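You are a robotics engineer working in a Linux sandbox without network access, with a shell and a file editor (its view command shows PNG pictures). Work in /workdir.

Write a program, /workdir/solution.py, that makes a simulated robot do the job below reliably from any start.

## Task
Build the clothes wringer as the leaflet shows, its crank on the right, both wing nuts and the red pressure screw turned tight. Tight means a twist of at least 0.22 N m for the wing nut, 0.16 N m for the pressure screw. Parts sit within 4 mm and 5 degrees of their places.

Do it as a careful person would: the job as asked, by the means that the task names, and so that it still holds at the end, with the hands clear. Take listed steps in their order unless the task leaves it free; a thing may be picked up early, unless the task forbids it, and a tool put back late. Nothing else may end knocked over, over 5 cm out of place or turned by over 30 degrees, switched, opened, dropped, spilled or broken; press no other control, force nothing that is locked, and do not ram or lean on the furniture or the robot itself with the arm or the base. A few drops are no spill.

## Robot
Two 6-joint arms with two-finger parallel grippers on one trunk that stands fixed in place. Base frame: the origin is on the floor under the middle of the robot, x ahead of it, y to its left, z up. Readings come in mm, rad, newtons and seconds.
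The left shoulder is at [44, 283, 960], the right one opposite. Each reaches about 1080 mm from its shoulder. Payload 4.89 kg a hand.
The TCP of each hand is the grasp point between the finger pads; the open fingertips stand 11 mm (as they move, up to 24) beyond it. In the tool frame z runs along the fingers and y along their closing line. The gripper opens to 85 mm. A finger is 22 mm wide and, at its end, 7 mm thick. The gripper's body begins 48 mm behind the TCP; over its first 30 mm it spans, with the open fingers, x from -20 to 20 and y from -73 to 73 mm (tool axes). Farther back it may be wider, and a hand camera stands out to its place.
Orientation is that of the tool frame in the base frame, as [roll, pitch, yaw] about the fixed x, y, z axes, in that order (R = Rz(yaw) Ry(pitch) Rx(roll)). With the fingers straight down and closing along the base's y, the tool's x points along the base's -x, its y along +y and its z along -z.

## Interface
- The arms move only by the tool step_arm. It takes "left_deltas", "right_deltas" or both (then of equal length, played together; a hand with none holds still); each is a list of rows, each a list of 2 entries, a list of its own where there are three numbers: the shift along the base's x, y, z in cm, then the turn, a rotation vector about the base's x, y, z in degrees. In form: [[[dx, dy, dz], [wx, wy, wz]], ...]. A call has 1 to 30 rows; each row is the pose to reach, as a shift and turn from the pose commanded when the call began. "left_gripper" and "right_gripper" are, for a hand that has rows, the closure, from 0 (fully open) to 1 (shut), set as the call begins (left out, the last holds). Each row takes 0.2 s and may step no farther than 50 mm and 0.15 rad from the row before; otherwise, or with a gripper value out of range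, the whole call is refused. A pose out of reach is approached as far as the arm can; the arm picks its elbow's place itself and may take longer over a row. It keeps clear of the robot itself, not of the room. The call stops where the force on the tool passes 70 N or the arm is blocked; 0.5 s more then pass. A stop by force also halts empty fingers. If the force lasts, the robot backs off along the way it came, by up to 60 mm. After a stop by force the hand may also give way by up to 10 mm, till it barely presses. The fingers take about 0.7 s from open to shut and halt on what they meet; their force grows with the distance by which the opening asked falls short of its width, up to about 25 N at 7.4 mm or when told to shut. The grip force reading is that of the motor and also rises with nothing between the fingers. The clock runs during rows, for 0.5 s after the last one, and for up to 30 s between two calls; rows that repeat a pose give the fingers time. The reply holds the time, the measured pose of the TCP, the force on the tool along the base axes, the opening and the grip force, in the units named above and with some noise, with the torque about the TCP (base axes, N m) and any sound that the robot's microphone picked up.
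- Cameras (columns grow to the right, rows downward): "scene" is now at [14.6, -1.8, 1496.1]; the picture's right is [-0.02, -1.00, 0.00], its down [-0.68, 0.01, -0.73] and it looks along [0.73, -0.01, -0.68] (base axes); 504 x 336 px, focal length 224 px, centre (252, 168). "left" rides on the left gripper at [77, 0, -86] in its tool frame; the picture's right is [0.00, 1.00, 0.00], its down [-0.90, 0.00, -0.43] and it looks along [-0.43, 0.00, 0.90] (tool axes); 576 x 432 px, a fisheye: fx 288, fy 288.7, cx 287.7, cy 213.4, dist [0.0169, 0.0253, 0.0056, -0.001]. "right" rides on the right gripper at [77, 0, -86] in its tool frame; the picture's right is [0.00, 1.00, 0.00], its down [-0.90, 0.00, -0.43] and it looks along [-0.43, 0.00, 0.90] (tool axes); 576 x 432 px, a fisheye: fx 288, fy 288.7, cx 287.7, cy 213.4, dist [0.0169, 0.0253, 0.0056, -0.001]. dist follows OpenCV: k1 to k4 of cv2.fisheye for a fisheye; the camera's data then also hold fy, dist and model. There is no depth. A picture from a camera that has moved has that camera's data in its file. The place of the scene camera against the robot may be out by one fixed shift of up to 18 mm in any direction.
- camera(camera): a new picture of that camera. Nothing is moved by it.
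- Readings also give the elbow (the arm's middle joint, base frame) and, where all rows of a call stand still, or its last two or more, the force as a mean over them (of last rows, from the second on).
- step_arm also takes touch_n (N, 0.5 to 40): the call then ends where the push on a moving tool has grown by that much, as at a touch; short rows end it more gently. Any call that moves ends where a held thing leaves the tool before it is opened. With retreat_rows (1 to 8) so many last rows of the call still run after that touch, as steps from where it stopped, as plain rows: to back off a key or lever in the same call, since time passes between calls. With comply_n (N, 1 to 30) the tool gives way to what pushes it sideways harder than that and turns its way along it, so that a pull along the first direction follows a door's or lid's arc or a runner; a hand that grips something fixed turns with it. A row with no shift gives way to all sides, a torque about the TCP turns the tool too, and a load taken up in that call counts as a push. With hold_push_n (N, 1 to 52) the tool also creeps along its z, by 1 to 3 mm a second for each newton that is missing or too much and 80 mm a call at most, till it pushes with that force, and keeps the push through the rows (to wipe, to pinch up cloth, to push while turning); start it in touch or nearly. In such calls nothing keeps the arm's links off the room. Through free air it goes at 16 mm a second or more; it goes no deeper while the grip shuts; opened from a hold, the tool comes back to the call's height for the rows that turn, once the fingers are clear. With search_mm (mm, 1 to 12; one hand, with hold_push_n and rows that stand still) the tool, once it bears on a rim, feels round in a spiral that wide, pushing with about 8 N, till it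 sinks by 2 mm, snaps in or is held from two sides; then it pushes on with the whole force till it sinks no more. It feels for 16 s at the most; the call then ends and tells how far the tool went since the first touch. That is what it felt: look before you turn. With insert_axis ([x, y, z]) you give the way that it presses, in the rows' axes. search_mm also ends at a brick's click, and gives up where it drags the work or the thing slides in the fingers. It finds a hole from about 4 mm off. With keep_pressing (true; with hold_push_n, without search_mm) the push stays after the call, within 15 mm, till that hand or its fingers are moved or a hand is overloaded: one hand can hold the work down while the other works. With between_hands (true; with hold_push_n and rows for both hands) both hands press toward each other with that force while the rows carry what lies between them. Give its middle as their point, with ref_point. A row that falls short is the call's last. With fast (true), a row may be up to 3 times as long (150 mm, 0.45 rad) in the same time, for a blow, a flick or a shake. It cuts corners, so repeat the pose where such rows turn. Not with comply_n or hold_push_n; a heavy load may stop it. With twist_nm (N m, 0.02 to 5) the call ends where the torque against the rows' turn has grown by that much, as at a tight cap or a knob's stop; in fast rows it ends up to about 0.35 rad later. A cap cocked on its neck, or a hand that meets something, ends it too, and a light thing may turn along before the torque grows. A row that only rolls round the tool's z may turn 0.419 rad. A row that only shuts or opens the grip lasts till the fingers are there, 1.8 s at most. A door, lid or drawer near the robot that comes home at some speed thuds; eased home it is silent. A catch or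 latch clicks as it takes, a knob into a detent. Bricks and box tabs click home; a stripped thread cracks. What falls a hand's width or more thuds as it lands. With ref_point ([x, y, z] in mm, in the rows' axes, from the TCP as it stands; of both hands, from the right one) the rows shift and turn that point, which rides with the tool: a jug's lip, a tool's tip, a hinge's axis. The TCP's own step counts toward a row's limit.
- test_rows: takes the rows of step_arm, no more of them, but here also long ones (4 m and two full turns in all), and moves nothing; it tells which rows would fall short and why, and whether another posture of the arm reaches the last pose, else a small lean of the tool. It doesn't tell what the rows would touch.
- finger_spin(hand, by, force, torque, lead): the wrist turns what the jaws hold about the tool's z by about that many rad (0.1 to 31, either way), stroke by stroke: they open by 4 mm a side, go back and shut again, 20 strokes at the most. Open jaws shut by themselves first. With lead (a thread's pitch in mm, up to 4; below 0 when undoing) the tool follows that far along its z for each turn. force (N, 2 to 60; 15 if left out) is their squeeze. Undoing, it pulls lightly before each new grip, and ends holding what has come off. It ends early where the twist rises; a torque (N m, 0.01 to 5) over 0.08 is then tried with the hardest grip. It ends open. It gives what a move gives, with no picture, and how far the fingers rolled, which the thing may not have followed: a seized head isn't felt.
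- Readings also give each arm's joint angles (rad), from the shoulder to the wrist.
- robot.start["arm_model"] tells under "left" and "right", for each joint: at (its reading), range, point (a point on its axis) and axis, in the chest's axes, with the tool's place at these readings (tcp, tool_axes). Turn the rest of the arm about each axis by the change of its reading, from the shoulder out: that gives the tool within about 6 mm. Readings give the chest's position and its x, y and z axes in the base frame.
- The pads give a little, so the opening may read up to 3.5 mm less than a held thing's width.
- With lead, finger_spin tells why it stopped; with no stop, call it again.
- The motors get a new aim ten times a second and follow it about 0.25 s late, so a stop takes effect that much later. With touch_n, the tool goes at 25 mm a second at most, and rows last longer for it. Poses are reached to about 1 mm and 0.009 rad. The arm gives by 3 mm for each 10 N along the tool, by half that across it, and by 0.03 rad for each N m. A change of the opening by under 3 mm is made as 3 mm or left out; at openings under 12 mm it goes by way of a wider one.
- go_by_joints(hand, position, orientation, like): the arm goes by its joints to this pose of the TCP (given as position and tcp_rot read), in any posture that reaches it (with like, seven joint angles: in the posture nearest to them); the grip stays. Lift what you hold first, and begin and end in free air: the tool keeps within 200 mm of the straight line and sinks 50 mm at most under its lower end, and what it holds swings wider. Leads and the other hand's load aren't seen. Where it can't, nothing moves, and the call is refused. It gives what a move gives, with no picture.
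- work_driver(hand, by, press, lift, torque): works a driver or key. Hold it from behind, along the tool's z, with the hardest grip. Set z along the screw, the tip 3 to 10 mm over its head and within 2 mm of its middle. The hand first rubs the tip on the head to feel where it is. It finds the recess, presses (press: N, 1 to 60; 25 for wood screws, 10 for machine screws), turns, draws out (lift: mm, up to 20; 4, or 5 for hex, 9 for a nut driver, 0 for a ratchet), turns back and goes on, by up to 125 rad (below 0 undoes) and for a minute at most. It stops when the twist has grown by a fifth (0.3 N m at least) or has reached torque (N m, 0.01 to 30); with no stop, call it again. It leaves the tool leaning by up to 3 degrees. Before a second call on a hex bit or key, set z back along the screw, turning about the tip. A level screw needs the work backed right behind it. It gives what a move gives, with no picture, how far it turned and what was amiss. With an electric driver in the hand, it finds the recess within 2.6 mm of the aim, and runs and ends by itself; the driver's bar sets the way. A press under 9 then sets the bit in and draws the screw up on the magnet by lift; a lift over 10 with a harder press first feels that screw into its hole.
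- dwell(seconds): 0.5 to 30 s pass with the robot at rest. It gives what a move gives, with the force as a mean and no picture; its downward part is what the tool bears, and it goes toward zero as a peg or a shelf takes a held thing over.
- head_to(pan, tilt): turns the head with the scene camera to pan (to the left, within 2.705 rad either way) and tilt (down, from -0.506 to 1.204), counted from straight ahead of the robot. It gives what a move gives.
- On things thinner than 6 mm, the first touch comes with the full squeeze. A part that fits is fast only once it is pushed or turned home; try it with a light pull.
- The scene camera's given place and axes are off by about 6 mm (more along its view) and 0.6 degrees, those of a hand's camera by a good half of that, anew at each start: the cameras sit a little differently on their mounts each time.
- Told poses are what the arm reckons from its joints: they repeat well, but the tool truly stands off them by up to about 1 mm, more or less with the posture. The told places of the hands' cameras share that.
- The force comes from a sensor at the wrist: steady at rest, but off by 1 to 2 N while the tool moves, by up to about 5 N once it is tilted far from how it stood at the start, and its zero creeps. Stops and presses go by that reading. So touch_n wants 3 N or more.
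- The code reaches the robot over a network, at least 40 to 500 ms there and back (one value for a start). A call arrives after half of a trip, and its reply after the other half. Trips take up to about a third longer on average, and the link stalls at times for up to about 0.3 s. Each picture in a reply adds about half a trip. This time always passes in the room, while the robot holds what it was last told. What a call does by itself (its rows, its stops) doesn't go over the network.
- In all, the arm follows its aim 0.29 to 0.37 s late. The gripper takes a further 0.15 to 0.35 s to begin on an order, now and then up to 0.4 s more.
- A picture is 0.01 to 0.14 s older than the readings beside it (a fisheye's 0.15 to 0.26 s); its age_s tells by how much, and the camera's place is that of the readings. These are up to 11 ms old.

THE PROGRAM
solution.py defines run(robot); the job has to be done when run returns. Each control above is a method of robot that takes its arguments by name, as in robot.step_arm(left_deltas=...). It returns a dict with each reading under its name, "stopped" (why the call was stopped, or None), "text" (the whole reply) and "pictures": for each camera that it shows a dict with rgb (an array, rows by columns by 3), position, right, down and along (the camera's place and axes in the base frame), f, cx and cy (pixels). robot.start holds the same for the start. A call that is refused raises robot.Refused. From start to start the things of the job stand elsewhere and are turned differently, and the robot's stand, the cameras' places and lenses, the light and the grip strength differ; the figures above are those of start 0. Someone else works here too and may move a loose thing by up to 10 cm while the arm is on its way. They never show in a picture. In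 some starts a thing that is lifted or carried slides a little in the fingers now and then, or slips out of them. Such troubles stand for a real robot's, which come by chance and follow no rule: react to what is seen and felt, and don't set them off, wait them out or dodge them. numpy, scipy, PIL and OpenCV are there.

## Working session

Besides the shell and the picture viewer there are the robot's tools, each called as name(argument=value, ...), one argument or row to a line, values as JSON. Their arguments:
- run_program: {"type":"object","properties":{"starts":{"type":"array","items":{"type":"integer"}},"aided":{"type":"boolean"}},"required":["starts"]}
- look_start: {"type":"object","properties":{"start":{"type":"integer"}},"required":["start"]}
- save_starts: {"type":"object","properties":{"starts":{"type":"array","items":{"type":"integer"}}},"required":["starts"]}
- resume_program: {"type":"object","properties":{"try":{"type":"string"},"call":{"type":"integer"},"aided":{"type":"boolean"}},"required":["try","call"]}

Start 0 reads:
time: 0.0
left_position: [659.6, 213.0, 1048.1]
left_tcp_rot: [3.142, 0.0, -3.141]
left_contact_force: [0.0, 0.0, 0.0]
left_wrist_torque: [0.0, 0.0, 0.0]
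left_gripper_width: 85.3
left_grip_force: 0.1
left_joint angles: [0.12, 0.323, 0.0, 1.435, 1.758, 1.571, 0.119]
left_elbow: [192.9, 397.0, 1363.0]
right_position: [528.7, -298.1, 1019.6]
right_tcp_rot: [3.14, 0.0, -3.138]
right_contact_force: [0.0, 0.0, 0.0]
right_wrist_torque: [0.0, 0.0, 0.0]
right_gripper_width: 85.3
right_grip_force: 0.0
right_joint angles: [-0.026, -0.016, 0.0, 1.908, 1.892, 1.569, -0.03]
right_elbow: [53.1, -413.0, 1385.2]
chest position: [-0.1, -0.1, 960.0]
chest axes: [[1.0, 0.0, 0.0], [0.0, 1.0, 0.0], [0.0, 0.0, 1.0]]
head pan, tilt: [-0.017, 0.747]
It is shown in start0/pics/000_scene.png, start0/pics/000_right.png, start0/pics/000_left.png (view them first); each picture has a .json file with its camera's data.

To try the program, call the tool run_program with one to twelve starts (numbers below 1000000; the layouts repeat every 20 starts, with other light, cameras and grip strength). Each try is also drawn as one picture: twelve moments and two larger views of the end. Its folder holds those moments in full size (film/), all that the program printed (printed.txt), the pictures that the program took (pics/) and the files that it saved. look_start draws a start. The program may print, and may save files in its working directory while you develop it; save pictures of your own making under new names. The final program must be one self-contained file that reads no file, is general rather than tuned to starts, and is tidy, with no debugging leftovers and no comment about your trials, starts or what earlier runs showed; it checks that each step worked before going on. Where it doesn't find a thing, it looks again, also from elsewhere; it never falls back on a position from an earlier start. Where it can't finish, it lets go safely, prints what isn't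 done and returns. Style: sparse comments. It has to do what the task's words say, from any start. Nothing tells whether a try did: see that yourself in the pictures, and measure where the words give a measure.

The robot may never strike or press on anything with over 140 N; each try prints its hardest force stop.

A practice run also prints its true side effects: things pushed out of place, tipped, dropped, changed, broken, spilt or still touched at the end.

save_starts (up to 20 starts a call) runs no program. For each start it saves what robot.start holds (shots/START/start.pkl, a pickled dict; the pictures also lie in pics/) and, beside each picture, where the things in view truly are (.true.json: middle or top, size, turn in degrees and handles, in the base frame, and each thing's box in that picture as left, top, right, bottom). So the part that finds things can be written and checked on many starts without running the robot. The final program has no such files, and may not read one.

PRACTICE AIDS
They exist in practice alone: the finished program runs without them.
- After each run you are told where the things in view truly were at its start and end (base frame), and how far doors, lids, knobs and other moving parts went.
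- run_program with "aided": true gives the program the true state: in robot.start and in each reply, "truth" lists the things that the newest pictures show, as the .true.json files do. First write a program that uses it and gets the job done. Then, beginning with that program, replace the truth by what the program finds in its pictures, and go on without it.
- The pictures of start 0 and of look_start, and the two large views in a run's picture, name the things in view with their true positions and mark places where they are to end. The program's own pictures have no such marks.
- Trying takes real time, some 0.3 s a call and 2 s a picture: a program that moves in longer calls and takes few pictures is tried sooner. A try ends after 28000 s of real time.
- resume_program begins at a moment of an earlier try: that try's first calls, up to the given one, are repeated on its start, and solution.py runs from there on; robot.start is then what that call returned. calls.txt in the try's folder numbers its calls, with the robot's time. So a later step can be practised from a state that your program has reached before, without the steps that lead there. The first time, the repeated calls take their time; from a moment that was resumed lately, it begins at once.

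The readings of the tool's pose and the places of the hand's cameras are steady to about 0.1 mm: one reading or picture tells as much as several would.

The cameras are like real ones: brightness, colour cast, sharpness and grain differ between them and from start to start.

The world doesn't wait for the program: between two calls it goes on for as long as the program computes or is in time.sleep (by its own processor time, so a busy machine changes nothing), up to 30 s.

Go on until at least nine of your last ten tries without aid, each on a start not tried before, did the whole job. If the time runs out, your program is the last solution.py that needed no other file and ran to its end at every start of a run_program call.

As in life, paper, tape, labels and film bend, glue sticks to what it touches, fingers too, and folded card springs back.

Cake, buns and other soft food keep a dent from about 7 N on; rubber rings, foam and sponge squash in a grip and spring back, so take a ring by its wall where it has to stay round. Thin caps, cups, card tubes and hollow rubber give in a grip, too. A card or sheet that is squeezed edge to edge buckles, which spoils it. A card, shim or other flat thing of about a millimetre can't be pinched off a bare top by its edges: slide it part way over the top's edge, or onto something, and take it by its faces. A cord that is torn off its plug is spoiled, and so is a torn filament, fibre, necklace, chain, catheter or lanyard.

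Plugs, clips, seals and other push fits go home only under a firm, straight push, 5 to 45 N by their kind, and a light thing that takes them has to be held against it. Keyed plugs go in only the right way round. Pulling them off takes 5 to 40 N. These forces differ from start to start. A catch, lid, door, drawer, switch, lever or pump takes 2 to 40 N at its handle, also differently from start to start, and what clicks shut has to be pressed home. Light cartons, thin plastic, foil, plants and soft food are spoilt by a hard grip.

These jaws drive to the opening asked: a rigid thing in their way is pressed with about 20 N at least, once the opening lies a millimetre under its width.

```bash
cd /workdir; ls -laR . | head -50; for f in start0/pics/*.json; do echo $f; cat $f; echo; done; nproc; free -g; python3 -c "import numpy, scipy, cv2, PIL; print(numpy.__version__, scipy.__version__, cv2.__version__, PIL.__version__)"; pip list 2>/dev/null
```

```text
.:
total 16
drwxr-xr-x  4 agent agent 4096 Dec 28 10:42 .
drwxr-xr-x 22 root  root  4096 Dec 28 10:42 ..
drwxr-xr-x  2 agent agent 4096 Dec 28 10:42 pics
drwxr-xr-x  3 agent agent 4096 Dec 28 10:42 start0

./pics:
total 8
drwxr-xr-x 2 agent agent 4096 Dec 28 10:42 .
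drwxr-xr-x 4 agent agent 4096 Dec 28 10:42 ..

./start0:
total 12
drwxr-xr-x 3 agent agent 4096 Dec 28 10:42 .
drwxr-xr-x 4 agent agent 4096 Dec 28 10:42 ..
drwxr-xr-x 2 agent agent 4096 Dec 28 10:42 pics

./start0/pics:
total 968
drwxr-xr-x 2 agent agent   4096 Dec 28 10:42 .
drwxr-xr-x 3 agent agent   4096 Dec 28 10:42 ..
-rw-r--r-- 1 agent agent    269 Jan  1  1970 000_left.json
-rw-r--r-- 1 agent agent 336331 Jan  1  1970 000_left.png
-rw-r--r-- 1 agent agent    269 Jan  1  1970 000_right.json
-rw-r--r-- 1 agent agent 344848 Jan  1  1970 000_right.png
-rw-r--r-- 1 agent agent    195 Jan  1  1970 000_scene.json
-rw-r--r-- 1 agent agent 279680 Jan  1  1970 000_scene.png
start0/pics/000_left.json
{"position": [582.7, 213.2, 1133.8], "right": [-0.0004, 1.0, -0.001], "down": [0.9023, 0.0008, 0.4311], "along": [0.4311, -0.0007, -0.9023], "f": 288.0, "cx": 287.7, "cy": 213.4, "fy": 288.7, "dist": [0.0169, 0.0253, 0.0056, -0.001], "model": "fisheye", "age_s": 0.215}
start0/pics/000_right.json
{"position": [451.3, -299.1, 1105.6], "right": [-0.0043, 1.0, 0.0006], "down": [0.9022, 0.0036, 0.4314], "along": [0.4314, 0.0024, -0.9022], "f": 288.0, "cx": 287.7, "cy": 213.4, "fy": 288.7, "dist": [0.0169, 0.0253, 0.0056, -0.001], "model": "fisheye", "age_s": 0.218}
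start0/pics/000_scene.json
{"position": [14.6, -1.8, 1496.1], "right": [-0.0175, -0.9998, 0.0], "down": [-0.6788, 0.0119, -0.7342], "along": [0.7341, -0.0128, -0.6789], "f": 223.9, "cx": 252.0, "cy": 168.0, "age_s": 0.021}
2
               total        used        free      shared  buff/cache   available
Mem:               3           0           3           0           0           3
Swap:              0           0           0
2.3.5 1.16.1 4.12.0 12.3.0
```

View /workdir/start0/pics/000_scene.png

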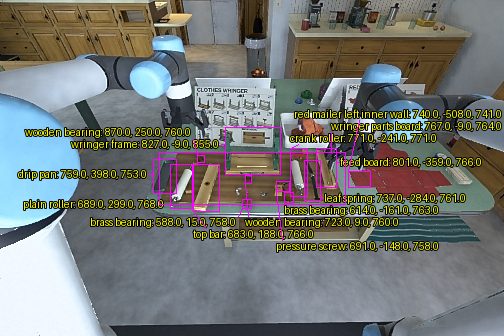

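View /workdir/start0/pics/000_right.png

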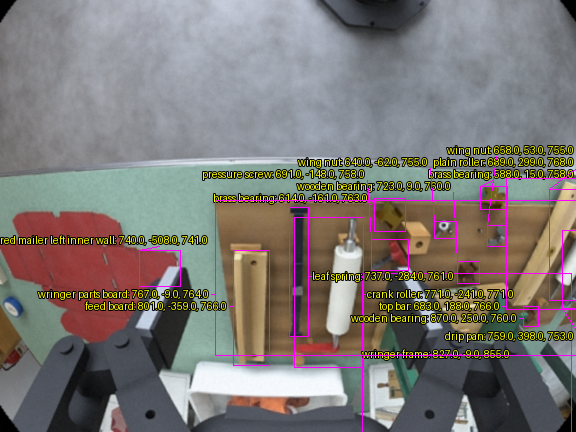

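View /workdir/start0/pics/000_left.png

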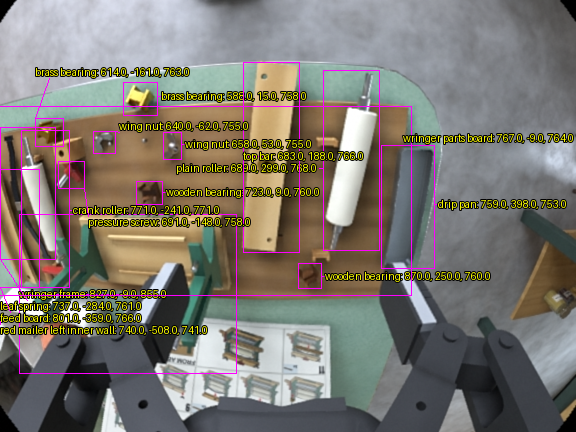

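save_starts(
  starts=[0,1,2,3,4,5,6,7,8,9,10,11,12,13,14,15,16,17,18,19],
)

```text
shots/0: start.pkl, pics/000_scene.true.json, pics/000_right.true.json, pics/000_left.true.json
shots/1: start.pkl, pics/000_scene.true.json, pics/000_right.true.json, pics/000_left.true.json
shots/2: start.pkl, pics/000_scene.true.json, pics/000_right.true.json, pics/000_left.true.json
shots/3: start.pkl, pics/000_scene.true.json, pics/000_right.true.json, pics/000_left.true.json
shots/4: start.pkl, pics/000_scene.true.json, pics/000_right.true.json, pics/000_left.true.json
shots/5: start.pkl, pics/000_scene.true.json, pics/000_right.true.json, pics/000_left.true.json
shots/6: start.pkl, pics/000_scene.true.json, pics/000_right.true.json, pics/000_left.true.json
shots/7: start.pkl, pics/000_scene.true.json, pics/000_right.true.json, pics/000_left.true.json
shots/8: start.pkl, pics/000_scene.true.json, pics/000_right.true.json, pics/000_left.true.json
shots/9: start.pkl, pics/000_scene.true.json, pics/000_right.true.json, pics/000_left.true.json
shots/10: start.pkl, pics/000_scene.true.json, pics/000_right.true.json, pics/000_left.true.json
shots/11: start.pkl, pics/000_scene.true.json, pics/000_right.true.json, pics/000_left.true.json
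shots/12: start.pkl, pics/000_scene.true.json, pics/000_right.true.json, pics/000_left.true.json
shots/13: start.pkl, pics/000_scene.true.json, pics/000_right.true.json, pics/000_left.true.json
shots/14: start.pkl, pics/000_scene.true.json, pics/000_right.true.json, pics/000_left.true.json
shots/15: start.pkl, pics/000_scene.true.json, pics/000_right.true.json, pics/000_left.true.json
shots/16: start.pkl, pics/000_scene.true.json, pics/000_right.true.json, pics/000_left.true.json
shots/17: start.pkl, pics/000_scene.true.json, pics/000_right.true.json, pics/000_left.true.json
shots/18: start.pkl, pics/000_scene.true.json, pics/000_right.true.json, pics/000_left.true.json
shots/19: start.pkl, pics/000_scene.true.json, pics/000_right.true.json, pics/000_left.true.json
```

```bash
cd /workdir; ls -R shots/0; for c in scene left right; do cat shots/0/pics/000_$c.true.json; echo; echo; done; python3 -c "
import pickle
d=pickle.load(open('shots/0/start.pkl','rb'))
for k,v in d.items():
    if k=='pictures':
        for c,p in v.items():
            print(c,{a:(b.shape if a=='rgb' else b) for a,b in p.items()})
    else: print(k,':',v)
"
```

```text
shots/0:
pics
start.pkl

shots/0/pics:
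000_left.json
000_left.png
000_left.true.json
000_right.json
000_right.png
000_right.true.json
000_scene.json
000_scene.png
000_scene.true.json
{"time_s": 0.0, "things": [{"name": "wringer frame", "centre": [827.0, -9.0, 855.0], "size": [256.0, 134.0, 212.0], "yaw": -90.0, "tilt": 0, "foot_top_z": [749.0, 961.0], "box": [225, 127, 280, 174]}, {"name": "drip pan", "centre": [759.0, 398.0, 753.0], "size": [198.0, 58.0, 15.0], "yaw": 0.0, "tilt": 11, "foot_top_z": [740.0, 767.0], "box": [153, 159, 176, 193]}, {"name": "wooden bearing", "centre": [870.0, 250.0, 760.0], "size": [25.0, 26.0, 22.0], "yaw": -57.0, "tilt": 0, "foot_top_z": [749.0, 771.0], "box": [197, 155, 204, 162]}, {"name": "brass bearing", "centre": [614.0, -161.0, 763.0], "size": [25.0, 26.0, 28.0], "yaw": -123.0, "tilt": 0, "foot_top_z": [749.0, 777.0], "box": [284, 192, 293, 203]}, {"name": "wooden bearing", "centre": [723.0, 9.0, 760.0], "size": [25.0, 26.0, 22.0], "yaw": 97.0, "tilt": 0, "foot_top_z": [749.0, 771.0], "box": [245, 175, 251, 183]}, {"name": "brass bearing", "centre": [588.0, 15.0, 758.0], "size": [25.0, 26.0, 28.0], "yaw": -113.0, "tilt": 24, "foot_top_z": [740.0, 776.0], "box": [242, 199, 251, 208]}, {"name": "crank roller", "centre": [771.0, -241.0, 771.0], "size": [311.0, 38.0, 91.0], "yaw": 0.0, "tilt": 90, "foot_top_z": [752.0, 790.0], "box": [290, 148, 307, 196]}, {"name": "plain roller", "centre": [689.0, 299.0, 768.0], "size": [252.0, 38.0, 38.0], "yaw": 172.0, "tilt": 0, "foot_top_z": [749.0, 787.0], "box": [170, 164, 192, 208]}, {"name": "leaf spring", "centre": [737.0, -284.0, 761.0], "size": [256.0, 24.0, 24.0], "yaw": 0.0, "tilt": 0, "foot_top_z": [749.0, 773.0], "box": [304, 160, 320, 200]}, {"name": "top bar", "centre": [683.0, 188.0, 766.0], "size": [256.0, 48.0, 20.0], "yaw":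 -7.0, "tilt": 0, "foot_top_z": [756.0, 776.0], "box": [193, 164, 219, 211]}, {"name": "feed board", "centre": [801.0, -359.0, 766.0], "size": [252.0, 46.0, 21.0], "yaw": -4.0, "tilt": 0, "foot_top_z": [756.0, 777.0], "box": [316, 148, 336, 187]}, {"name": "wing nut", "centre": [658.0, 53.0, 755.0], "size": [38.0, 15.0, 21.0], "yaw": -17.0, "tilt": 115, "foot_top_z": [744.0, 766.0]}, {"name": "wing nut", "centre": [640.0, -62.0, 755.0], "size": [38.0, 15.0, 21.0], "yaw": 125.0, "tilt": 115, "foot_top_z": [744.0, 766.0]}, {"name": "pressure screw", "centre": [691.0, -148.0, 758.0], "size": [50.0, 18.0, 53.0], "yaw": -145.0, "tilt": 90, "foot_top_z": [749.0, 767.0], "box": [276, 181, 289, 191]}, {"name": "wringer parts board", "centre": [767.0, -9.0, 764.0], "size": [780.0, 330.0, 49.0], "yaw": -90.0, "tilt": 0, "foot_top_z": [740.0, 789.0], "box": [159, 152, 345, 204]}, {"name": "red mailer left inner wall", "centre": [740.0, -508.0, 741.0], "handles": [[740.0, -484.0, 741.0]], "moves": "turns", "axis": [1.0, 0.0, 0.0], "pivot": [740.0, -540.0, 741.0], "now": 0.0, "shut_open": [90.0, 0.0], "box": [348, 171, 370, 187]}]}

{"time_s": 0.0, "things": [{"name": "wringer frame", "centre": [827.0, -9.0, 855.0], "size": [256.0, 134.0, 212.0], "yaw": -90.0, "tilt": 0, "foot_top_z": [749.0, 961.0], "box": [19, 214, 236, 373]}, {"name": "drip pan", "centre": [759.0, 398.0, 753.0], "size": [198.0, 58.0, 15.0], "yaw": 0.0, "tilt": 11, "foot_top_z": [740.0, 767.0], "box": [381, 145, 434, 268]}, {"name": "wooden bearing", "centre": [870.0, 250.0, 760.0], "size": [25.0, 26.0, 22.0], "yaw": -57.0, "tilt": 0, "foot_top_z": [749.0, 771.0], "box": [298, 263, 321, 288]}, {"name": "brass bearing", "centre": [614.0, -161.0, 763.0], "size": [25.0, 26.0, 28.0], "yaw": -123.0, "tilt": 0, "foot_top_z":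 [749.0, 777.0], "box": [35, 118, 63, 146]}, {"name": "wooden bearing", "centre": [723.0, 9.0, 760.0], "size": [25.0, 26.0, 22.0], "yaw": 97.0, "tilt": 0, "foot_top_z": [749.0, 771.0], "box": [136, 181, 162, 204]}, {"name": "brass bearing", "centre": [588.0, 15.0, 758.0], "size": [25.0, 26.0, 28.0], "yaw": -113.0, "tilt": 24, "foot_top_z": [740.0, 776.0], "box": [123, 82, 157, 115]}, {"name": "crank roller", "centre": [771.0, -241.0, 771.0], "size": [311.0, 38.0, 91.0], "yaw": 0.0, "tilt": 90, "foot_top_z": [752.0, 790.0], "box": [21, 130, 69, 287]}, {"name": "plain roller", "centre": [689.0, 299.0, 768.0], "size": [252.0, 38.0, 38.0], "yaw": 172.0, "tilt": 0, "foot_top_z": [749.0, 787.0], "box": [323, 70, 379, 250]}, {"name": "leaf spring", "centre": [737.0, -284.0, 761.0], "size": [256.0, 24.0, 24.0], "yaw": 0.0, "tilt": 0, "foot_top_z": [749.0, 773.0], "box": [0, 127, 55, 259]}, {"name": "top bar", "centre": [683.0, 188.0, 766.0], "size": [256.0, 48.0, 20.0], "yaw": -7.0, "tilt": 0, "foot_top_z": [756.0, 776.0], "box": [243, 62, 299, 252]}, {"name": "feed board", "centre": [801.0, -359.0, 766.0], "size": [252.0, 46.0, 21.0], "yaw": -4.0, "tilt": 0, "foot_top_z": [756.0, 777.0], "box": [-19, 169, 39, 287]}, {"name": "wing nut", "centre": [658.0, 53.0, 755.0], "size": [38.0, 15.0, 21.0], "yaw": -17.0, "tilt": 115, "foot_top_z": [744.0, 766.0], "box": [163, 132, 181, 159]}, {"name": "wing nut", "centre": [640.0, -62.0, 755.0], "size": [38.0, 15.0, 21.0], "yaw": 125.0, "tilt": 115, "foot_top_z": [744.0, 766.0], "box": [93, 131, 115, 153]}, {"name": "pressure screw", "centre": [691.0, -148.0, 758.0], "size": [50.0, 18.0, 53.0], "yaw": -145.0, "tilt": 90, "foot_top_z": [749.0, 767.0], "box": [58, 161, 84, 188]}, {"name": "wringer parts board", "centre": [767.0, -9.0, 764.0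], "size": [780.0, 330.0, 49.0], "yaw": -90.0, "tilt": 0, "foot_top_z": [740.0, 789.0], "box": [-27, 106, 411, 295]}, {"name": "red mailer left inner wall", "centre": [740.0, -508.0, 741.0], "handles": [[740.0, -484.0, 741.0]], "moves": "turns", "axis": [1.0, 0.0, 0.0], "pivot": [740.0, -540.0, 741.0], "now": 0.0, "shut_open": [90.0, 0.0], "box": [-45, 180, -14, 224]}]}

{"time_s": 0.0, "things": [{"name": "wringer frame", "centre": [827.0, -9.0, 855.0], "size": [256.0, 134.0, 212.0], "yaw": -90.0, "tilt": 0, "foot_top_z": [749.0, 961.0], "box": [362, 273, 571, 433]}, {"name": "drip pan", "centre": [759.0, 398.0, 753.0], "size": [198.0, 58.0, 15.0], "yaw": 0.0, "tilt": 11, "foot_top_z": [740.0, 767.0], "box": [562, 230, 610, 308]}, {"name": "wooden bearing", "centre": [870.0, 250.0, 760.0], "size": [25.0, 26.0, 22.0], "yaw": -57.0, "tilt": 0, "foot_top_z": [749.0, 771.0], "box": [523, 306, 538, 326]}, {"name": "brass bearing", "centre": [614.0, -161.0, 763.0], "size": [25.0, 26.0, 28.0], "yaw": -123.0, "tilt": 0, "foot_top_z": [749.0, 777.0], "box": [374, 198, 405, 231]}, {"name": "wooden bearing", "centre": [723.0, 9.0, 760.0], "size": [25.0, 26.0, 22.0], "yaw": 97.0, "tilt": 0, "foot_top_z": [749.0, 771.0], "box": [457, 261, 479, 283]}, {"name": "brass bearing", "centre": [588.0, 15.0, 758.0], "size": [25.0, 26.0, 28.0], "yaw": -113.0, "tilt": 24, "foot_top_z": [740.0, 776.0], "box": [480, 186, 507, 209]}, {"name": "crank roller", "centre": [771.0, -241.0, 771.0], "size": [311.0, 38.0, 91.0], "yaw": 0.0, "tilt": 90, "foot_top_z": [752.0, 790.0], "box": [294, 217, 363, 367]}, {"name": "plain roller", "centre": [689.0, 299.0, 768.0], "size": [252.0, 38.0, 38.0], "yaw": 172.0, "tilt": 0, "foot_top_z": [749.0, 787.0], "box": [549, 189, 610, 300]}, {"name": "leaf spring", "centre":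 [737.0, -284.0, 761.0], "size": [256.0, 24.0, 24.0], "yaw": 0.0, "tilt": 0, "foot_top_z": [749.0, 773.0], "box": [289, 207, 308, 336]}, {"name": "top bar", "centre": [683.0, 188.0, 766.0], "size": [256.0, 48.0, 20.0], "yaw": -7.0, "tilt": 0, "foot_top_z": [756.0, 776.0], "box": [506, 178, 587, 309]}, {"name": "feed board", "centre": [801.0, -359.0, 766.0], "size": [252.0, 46.0, 21.0], "yaw": -4.0, "tilt": 0, "foot_top_z": [756.0, 777.0], "box": [233, 250, 269, 365]}, {"name": "wing nut", "centre": [658.0, 53.0, 755.0], "size": [38.0, 15.0, 21.0], "yaw": -17.0, "tilt": 115, "foot_top_z": [744.0, 766.0], "box": [487, 225, 505, 246]}, {"name": "wing nut", "centre": [640.0, -62.0, 755.0], "size": [38.0, 15.0, 21.0], "yaw": 125.0, "tilt": 115, "foot_top_z": [744.0, 766.0], "box": [434, 221, 456, 238]}, {"name": "pressure screw", "centre": [691.0, -148.0, 758.0], "size": [50.0, 18.0, 53.0], "yaw": -145.0, "tilt": 90, "foot_top_z": [749.0, 767.0], "box": [371, 239, 408, 270]}, {"name": "wringer parts board", "centre": [767.0, -9.0, 764.0], "size": [780.0, 330.0, 49.0], "yaw": -90.0, "tilt": 0, "foot_top_z": [740.0, 789.0], "box": [215, 200, 608, 355]}, {"name": "red mailer left inner wall", "centre": [740.0, -508.0, 741.0], "handles": [[740.0, -484.0, 741.0]], "moves": "turns", "axis": [1.0, 0.0, 0.0], "pivot": [740.0, -540.0, 741.0], "now": 0.0, "shut_open": [90.0, 0.0], "box": [139, 250, 180, 286]}]}

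stopped : None
text : time: 0.0
left_position: [659.6, 213.0, 1048.1]
left_tcp_rot: [3.142, 0.0, -3.141]
left_contact_force: [0.0, 0.0, 0.0]
left_wrist_torque: [0.0, 0.0, 0.0]
left_gripper_width: 85.3
left_grip_force: 0.1
left_joint angles: [0.12, 0.323, 0.0, 1.435, 1.758, 1.571, 0.119]
left_elbow: [192.9, 397.0, 1363.0]
right_position: [528.7, -298.1, 1019.6]
right_tcp_rot: [3.14, 0.0, -3.138]
right_contact_force: [0.0, 0.0, 0.0]
right_wrist_torque: [0.0, 0.0, 0.0]
right_gripper_width: 85.3
right_grip_force: 0.0
right_joint angles: [-0.026, -0.016, 0.0, 1.908, 1.892, 1.569, -0.03]
right_elbow: [53.1, -413.0, 1385.2]
chest position: [-0.1, -0.1, 960.0]
chest axes: [[1.0, 0.0, 0.0], [0.0, 1.0, 0.0], [0.0, 0.0, 1.0]]
head pan, tilt: [-0.017, 0.747]
time : 0.0
left_position : [659.6, 213.0, 1048.1]
left_tcp_rot : [3.142, 0.0, -3.141]
left_contact_force : [0.0, 0.0, 0.0]
left_wrist_torque : [0.0, 0.0, 0.0]
left_gripper_width : 85.3
left_grip_force : 0.1
left_joint angles : [0.12, 0.323, 0.0, 1.435, 1.758, 1.571, 0.119]
left_elbow : [192.9, 397.0, 1363.0]
right_position : [528.7, -298.1, 1019.6]
right_tcp_rot : [3.14, 0.0, -3.138]
right_contact_force : [0.0, 0.0, 0.0]
right_wrist_torque : [0.0, 0.0, 0.0]
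right_gripper_width : 85.3
right_grip_force : 0.0
right_joint angles : [-0.026, -0.016, 0.0, 1.908, 1.892, 1.569, -0.03]
right_elbow : [53.1, -413.0, 1385.2]
chest position : [-0.1, -0.1, 960.0]
chest axes : [[1.0, 0.0, 0.0], [0.0, 1.0, 0.0], [0.0, 0.0, 1.0]]
head pan, tilt : [-0.017, 0.747]
scene {'position': array([  14.6,   -1.8, 1496.1]), 'right': array([-0.0175, -0.9998,  0.    ]), 'down': array([-0.6788,  0.0119, -0.7342]), 'along': array([ 0.7341, -0.0128, -0.6789]), 'f': 223.9, 'cx': 252.0, 'cy': 168.0, 'age_s': 0.021, 'rgb': (336, 504, 3)}
right {'position': array([ 451.3, -299.1, 1105.6]), 'right': array([-4.3e-03,  1.0e+00,  6.0e-04]), 'down': array([0.9022, 0.0036, 0.4314]), 'along': array([ 0.4314,  0.0024, -0.9022]), 'f': 288.0, 'cx': 287.7, 'cy': 213.4, 'fy': 288.7, 'dist': array([ 0.0169,  0.0253,  0.0056, -0.001 ]), 'model': 'fisheye', 'age_s': 0.218, 'rgb': (432, 576, 3)}
left {'position': array([ 582.7,  213.2, 1133.8]), 'right': array([-4.e-04,  1.e+00, -1.e-03]), 'down': array([9.023e-01, 8.000e-04, 4.311e-01]), 'along': array([ 4.311e-01, -7.000e-04, -9.023e-01]), 'f': 288.0, 'cx': 287.7, 'cy': 213.4, 'fy': 288.7, 'dist': array([ 0.0169,  0.0253,  0.0056, -0.001 ]), 'model': 'fisheye', 'age_s': 0.215, 'rgb': (432, 576, 3)}
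arm_model : {'left': {'at': [0.11973, 0.32271, 0.0, 1.43501, 1.75772, 1.5708, 0.11903], 'range': [[-2.96706, 2.96706], [-1.65806, 1.95477], [0.0, 0.0], [0.03491, 2.86234], [-1.15192, 4.76475], [-2.96706, 2.96706], [-3.05433, 3.05433]], 'point': [[60.0, 420.0, 0.0], [43.5, 283.0, 0.0], [43.5, 283.0, 0.0], [193.0, 397.0, 403.1], [575.4, 351.0, 330.2], [560.2, 224.9, 330.2], [659.5, 213.0, 230.2]], 'axis': [[0.0, 0.0, -1.0], [0.1194, 0.9929, 0.0], [0.0, 0.0, 0.0], [0.1194, 0.9929, 0.0], [-0.1194, -0.9929, 0.0], [0.9929, -0.1194, -0.0001], [0.0001, -0.0001, 1.0]], 'slides': [False, False, False, False, False, False, False], 'tcp': [659.5, 213.0, 88.2], 'tool_axes': [[-1.0, 0.0006, 0.0001], [0.0006, 1.0, 0.0001], [-0.0001, 0.0001, -1.0]]}, 'right': {'at': [-0.02705, -0.01623, 0.0, 1.90695, 1.89124, 1.56905, -0.03037], 'range': [[-2.96706, 2.96706], [-1.65806, 1.95477], [0.0, 0.0], [0.03491, 2.86234], [-1.15192, 4.76475], [-2.96706, 2.96706], [-3.05433, 3.05433]], 'point': [[60.0, -420.0, 0.0], [63.7, -282.1, 0.0], [63.7, -282.1, 0.0], [53.3, -412.8, 424.9], [425.3, -422.9, 301.6], [428.7, -295.9, 301.6], [528.7, -298.5, 201.7]], 'axis': [[0.0, 0.0, 1.0], [0.027, 0.9996, 0.0], [0.0, 0.0, 0.0], [0.027, 0.9996, 0.0], [-0.027, -0.9996, 0.0], [-0.9996, 0.027, -0.0004], [0.0004, 0.0018, -1.0]], 'slides': [False, False, False, False, False, False, False], 'tcp': [528.8, -298.2, 59.6], 'tool_axes': [[-1.0, -0.0033, -0.0004], [-0.0033, 1.0, 0.0018], [0.0004, 0.0018, -1.0]]}}
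```

```bash
cd /workdir; mkdir -p tmp; cat > up.py <<'E'
import sys,cv2
# usage: up.py in out scale [x0 y0 x1 y1]
im=cv2.imread(sys.argv[1]); s=float(sys.argv[3])
if len(sys.argv)>4:
    x0,y0,x1,y1=map(int,sys.argv[4:8]); im=im[y0:y1,x0:x1]
cv2.imwrite(sys.argv[2],cv2.resize(im,None,fx=s,fy=s,interpolation=cv2.INTER_CUBIC))
E
python3 up.py shots/0/pics/000_scene.png tmp/a.png 6 140 60 380 230; python3 up.py shots/0/pics/000_left.png tmp/b.png 2.5;python3 up.py shots/0/pics/000_right.png tmp/c.png 2.5
```

```text
(no output)
```

View /workdir/tmp/a.png

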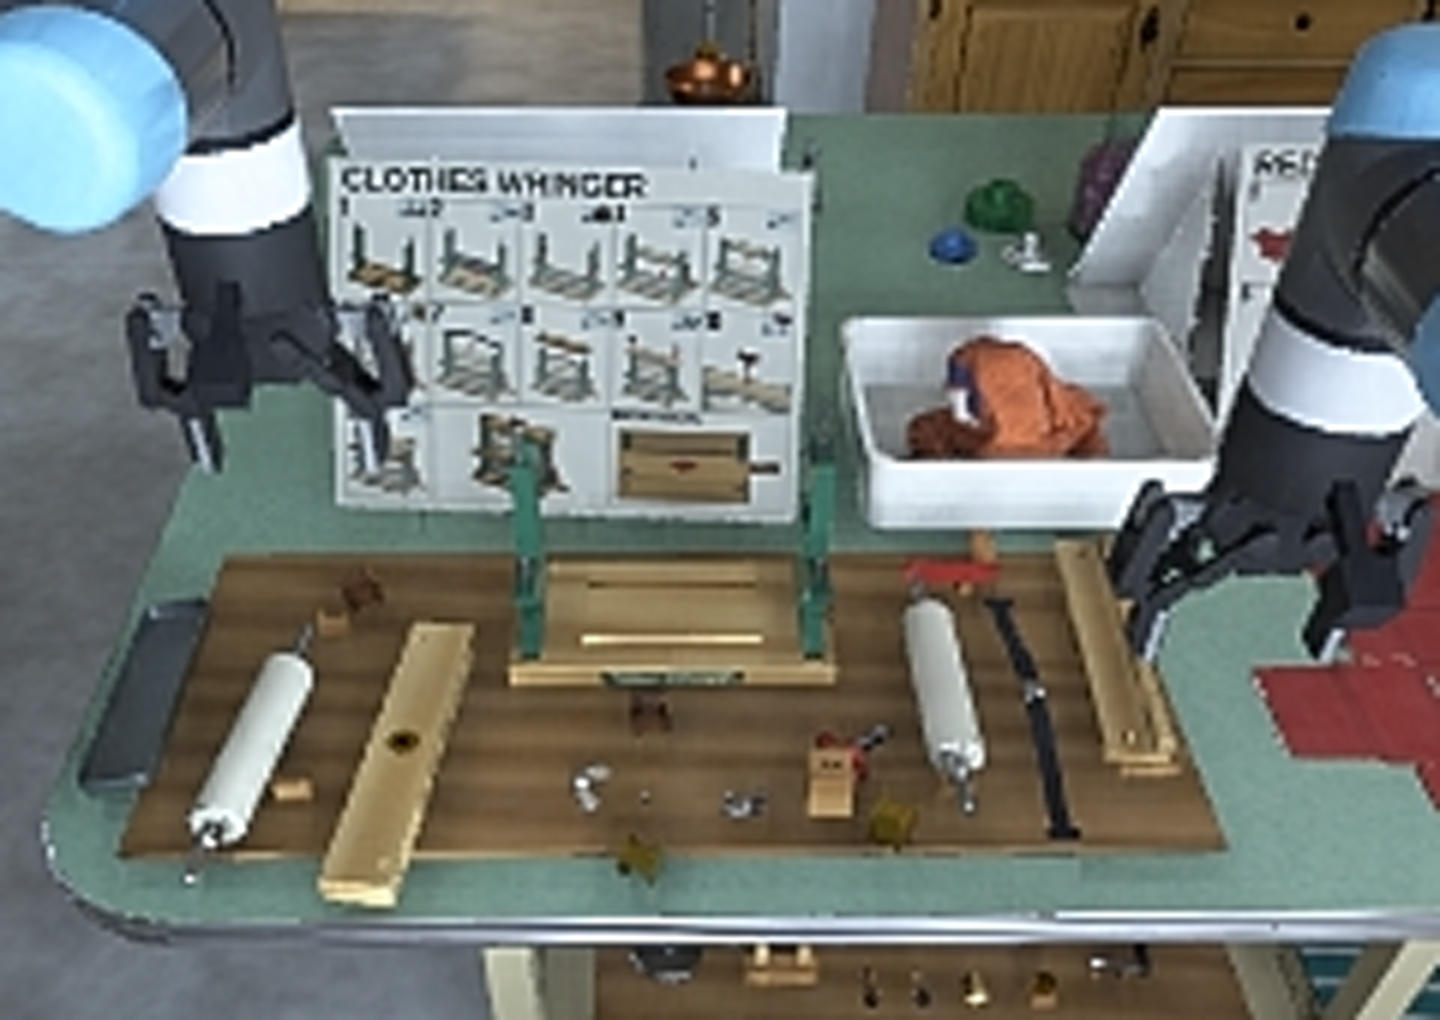

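View /workdir/tmp/b.png

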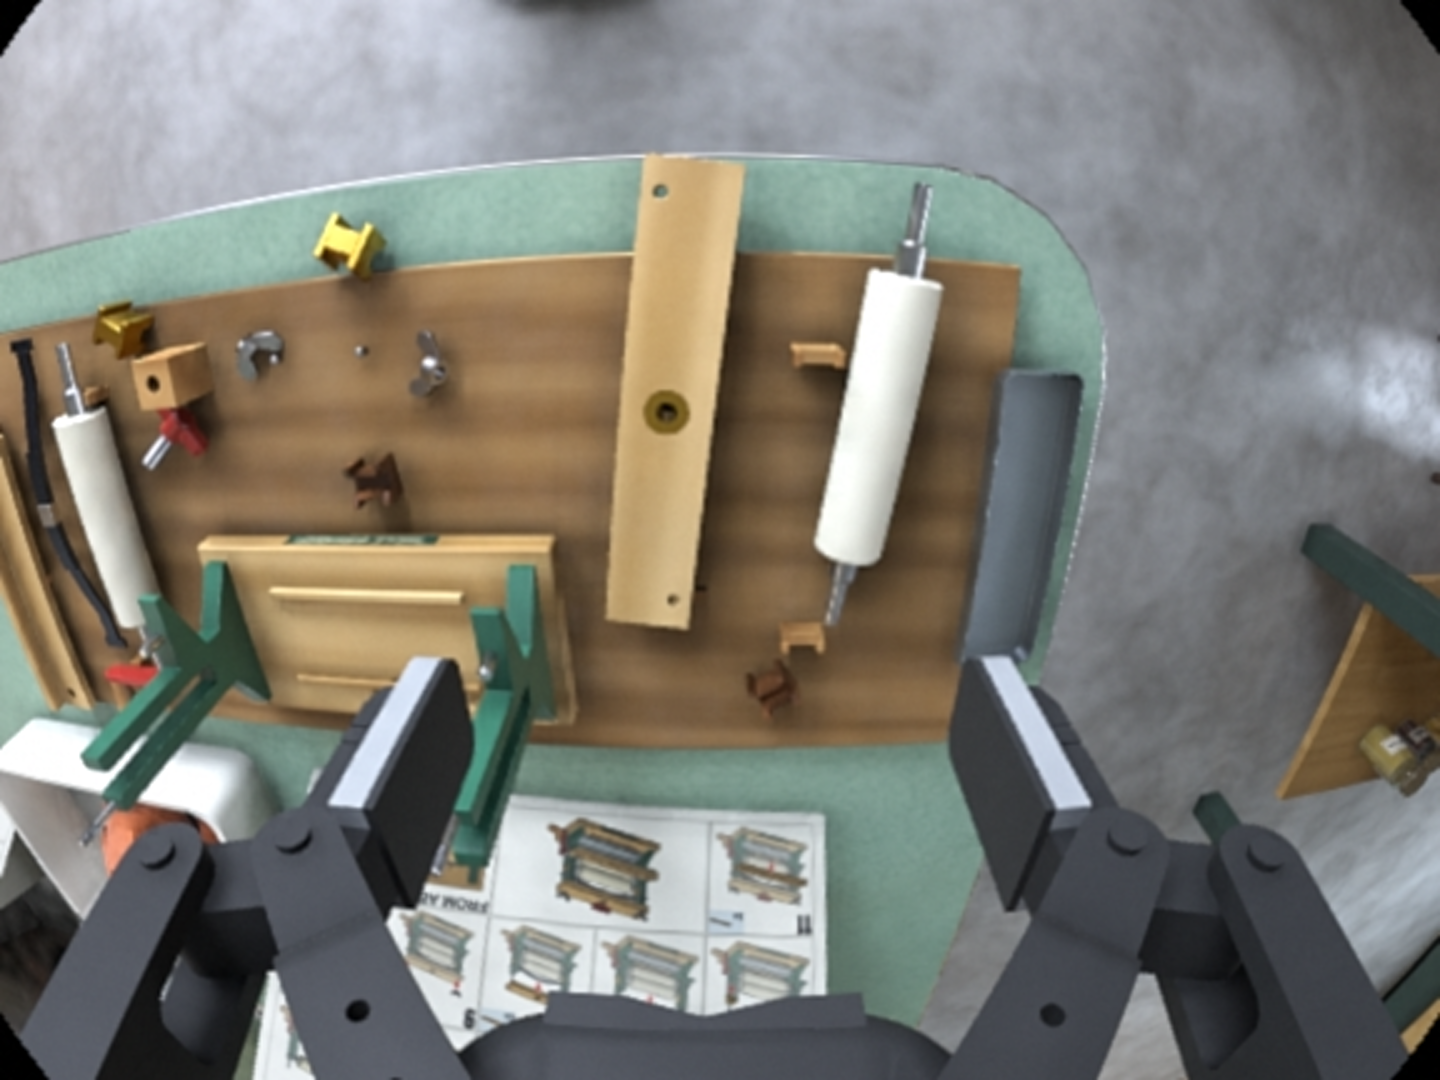

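View /workdir/tmp/c.png

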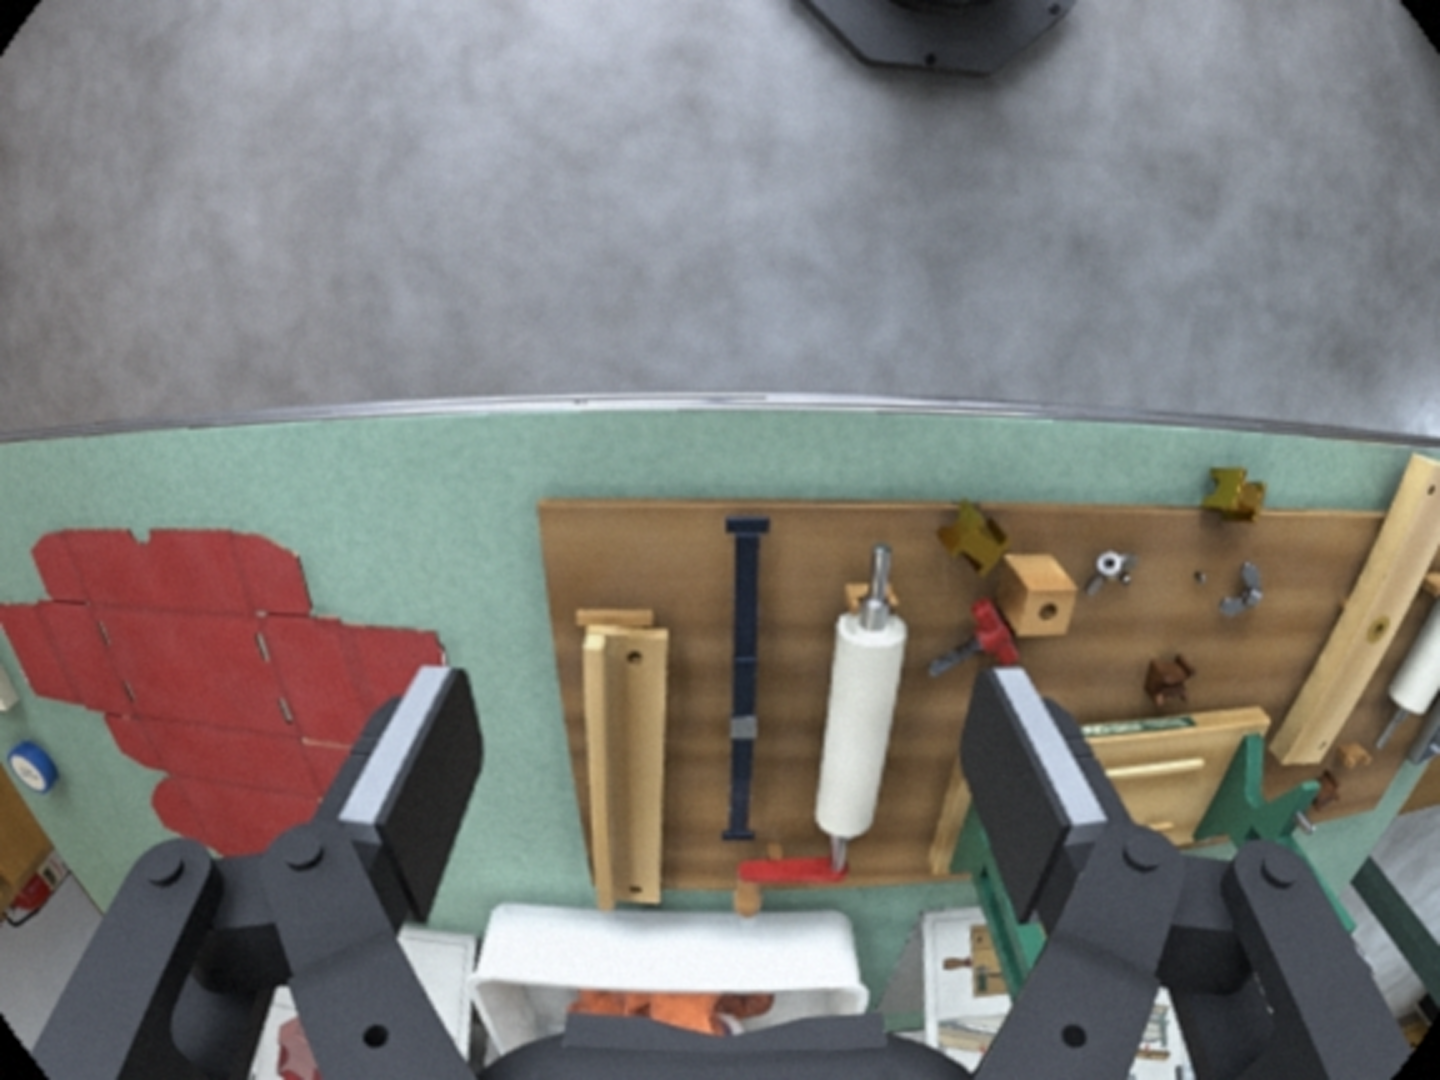

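look_start(
  start=1,
)

```text
time: 0.0
left_position: [521.4, 206.2, 1070.0]
left_tcp_rot: [3.142, 0.0, -3.141]
left_contact_force: [0.0, 0.0, 0.0]
left_wrist_torque: [0.0, 0.0, 0.0]
left_gripper_width: 85.0
left_grip_force: 0.1
left_joint angles: [0.168, 0.012, 0.0, 1.745, 1.758, 1.571, 0.168]
left_elbow: [64.1, 412.0, 1385.0]
right_position: [647.9, -266.9, 1012.4]
right_tcp_rot: [3.142, 0.0, -3.142]
right_contact_force: [0.0, 0.0, 0.0]
right_wrist_torque: [0.0, 0.0, 0.0]
right_gripper_width: 85.0
right_grip_force: 0.0
right_joint angles: [0.031, 0.281, 0.0, 1.585, 1.866, 1.571, 0.031]
right_elbow: [176.8, -409.0, 1367.9]
chest position: [-0.2, -0.2, 960.1]
chest axes: [[1.0, -0.0002, 0.0], [0.0002, 1.0, 0.0], [0.0, 0.0, 1.0]]
head pan, tilt: [-0.003, 0.733]
pictures: runs/002_start1/pics/000_scene.png, runs/002_start1/pics/000_right.png, runs/002_start1/pics/000_left.png
```

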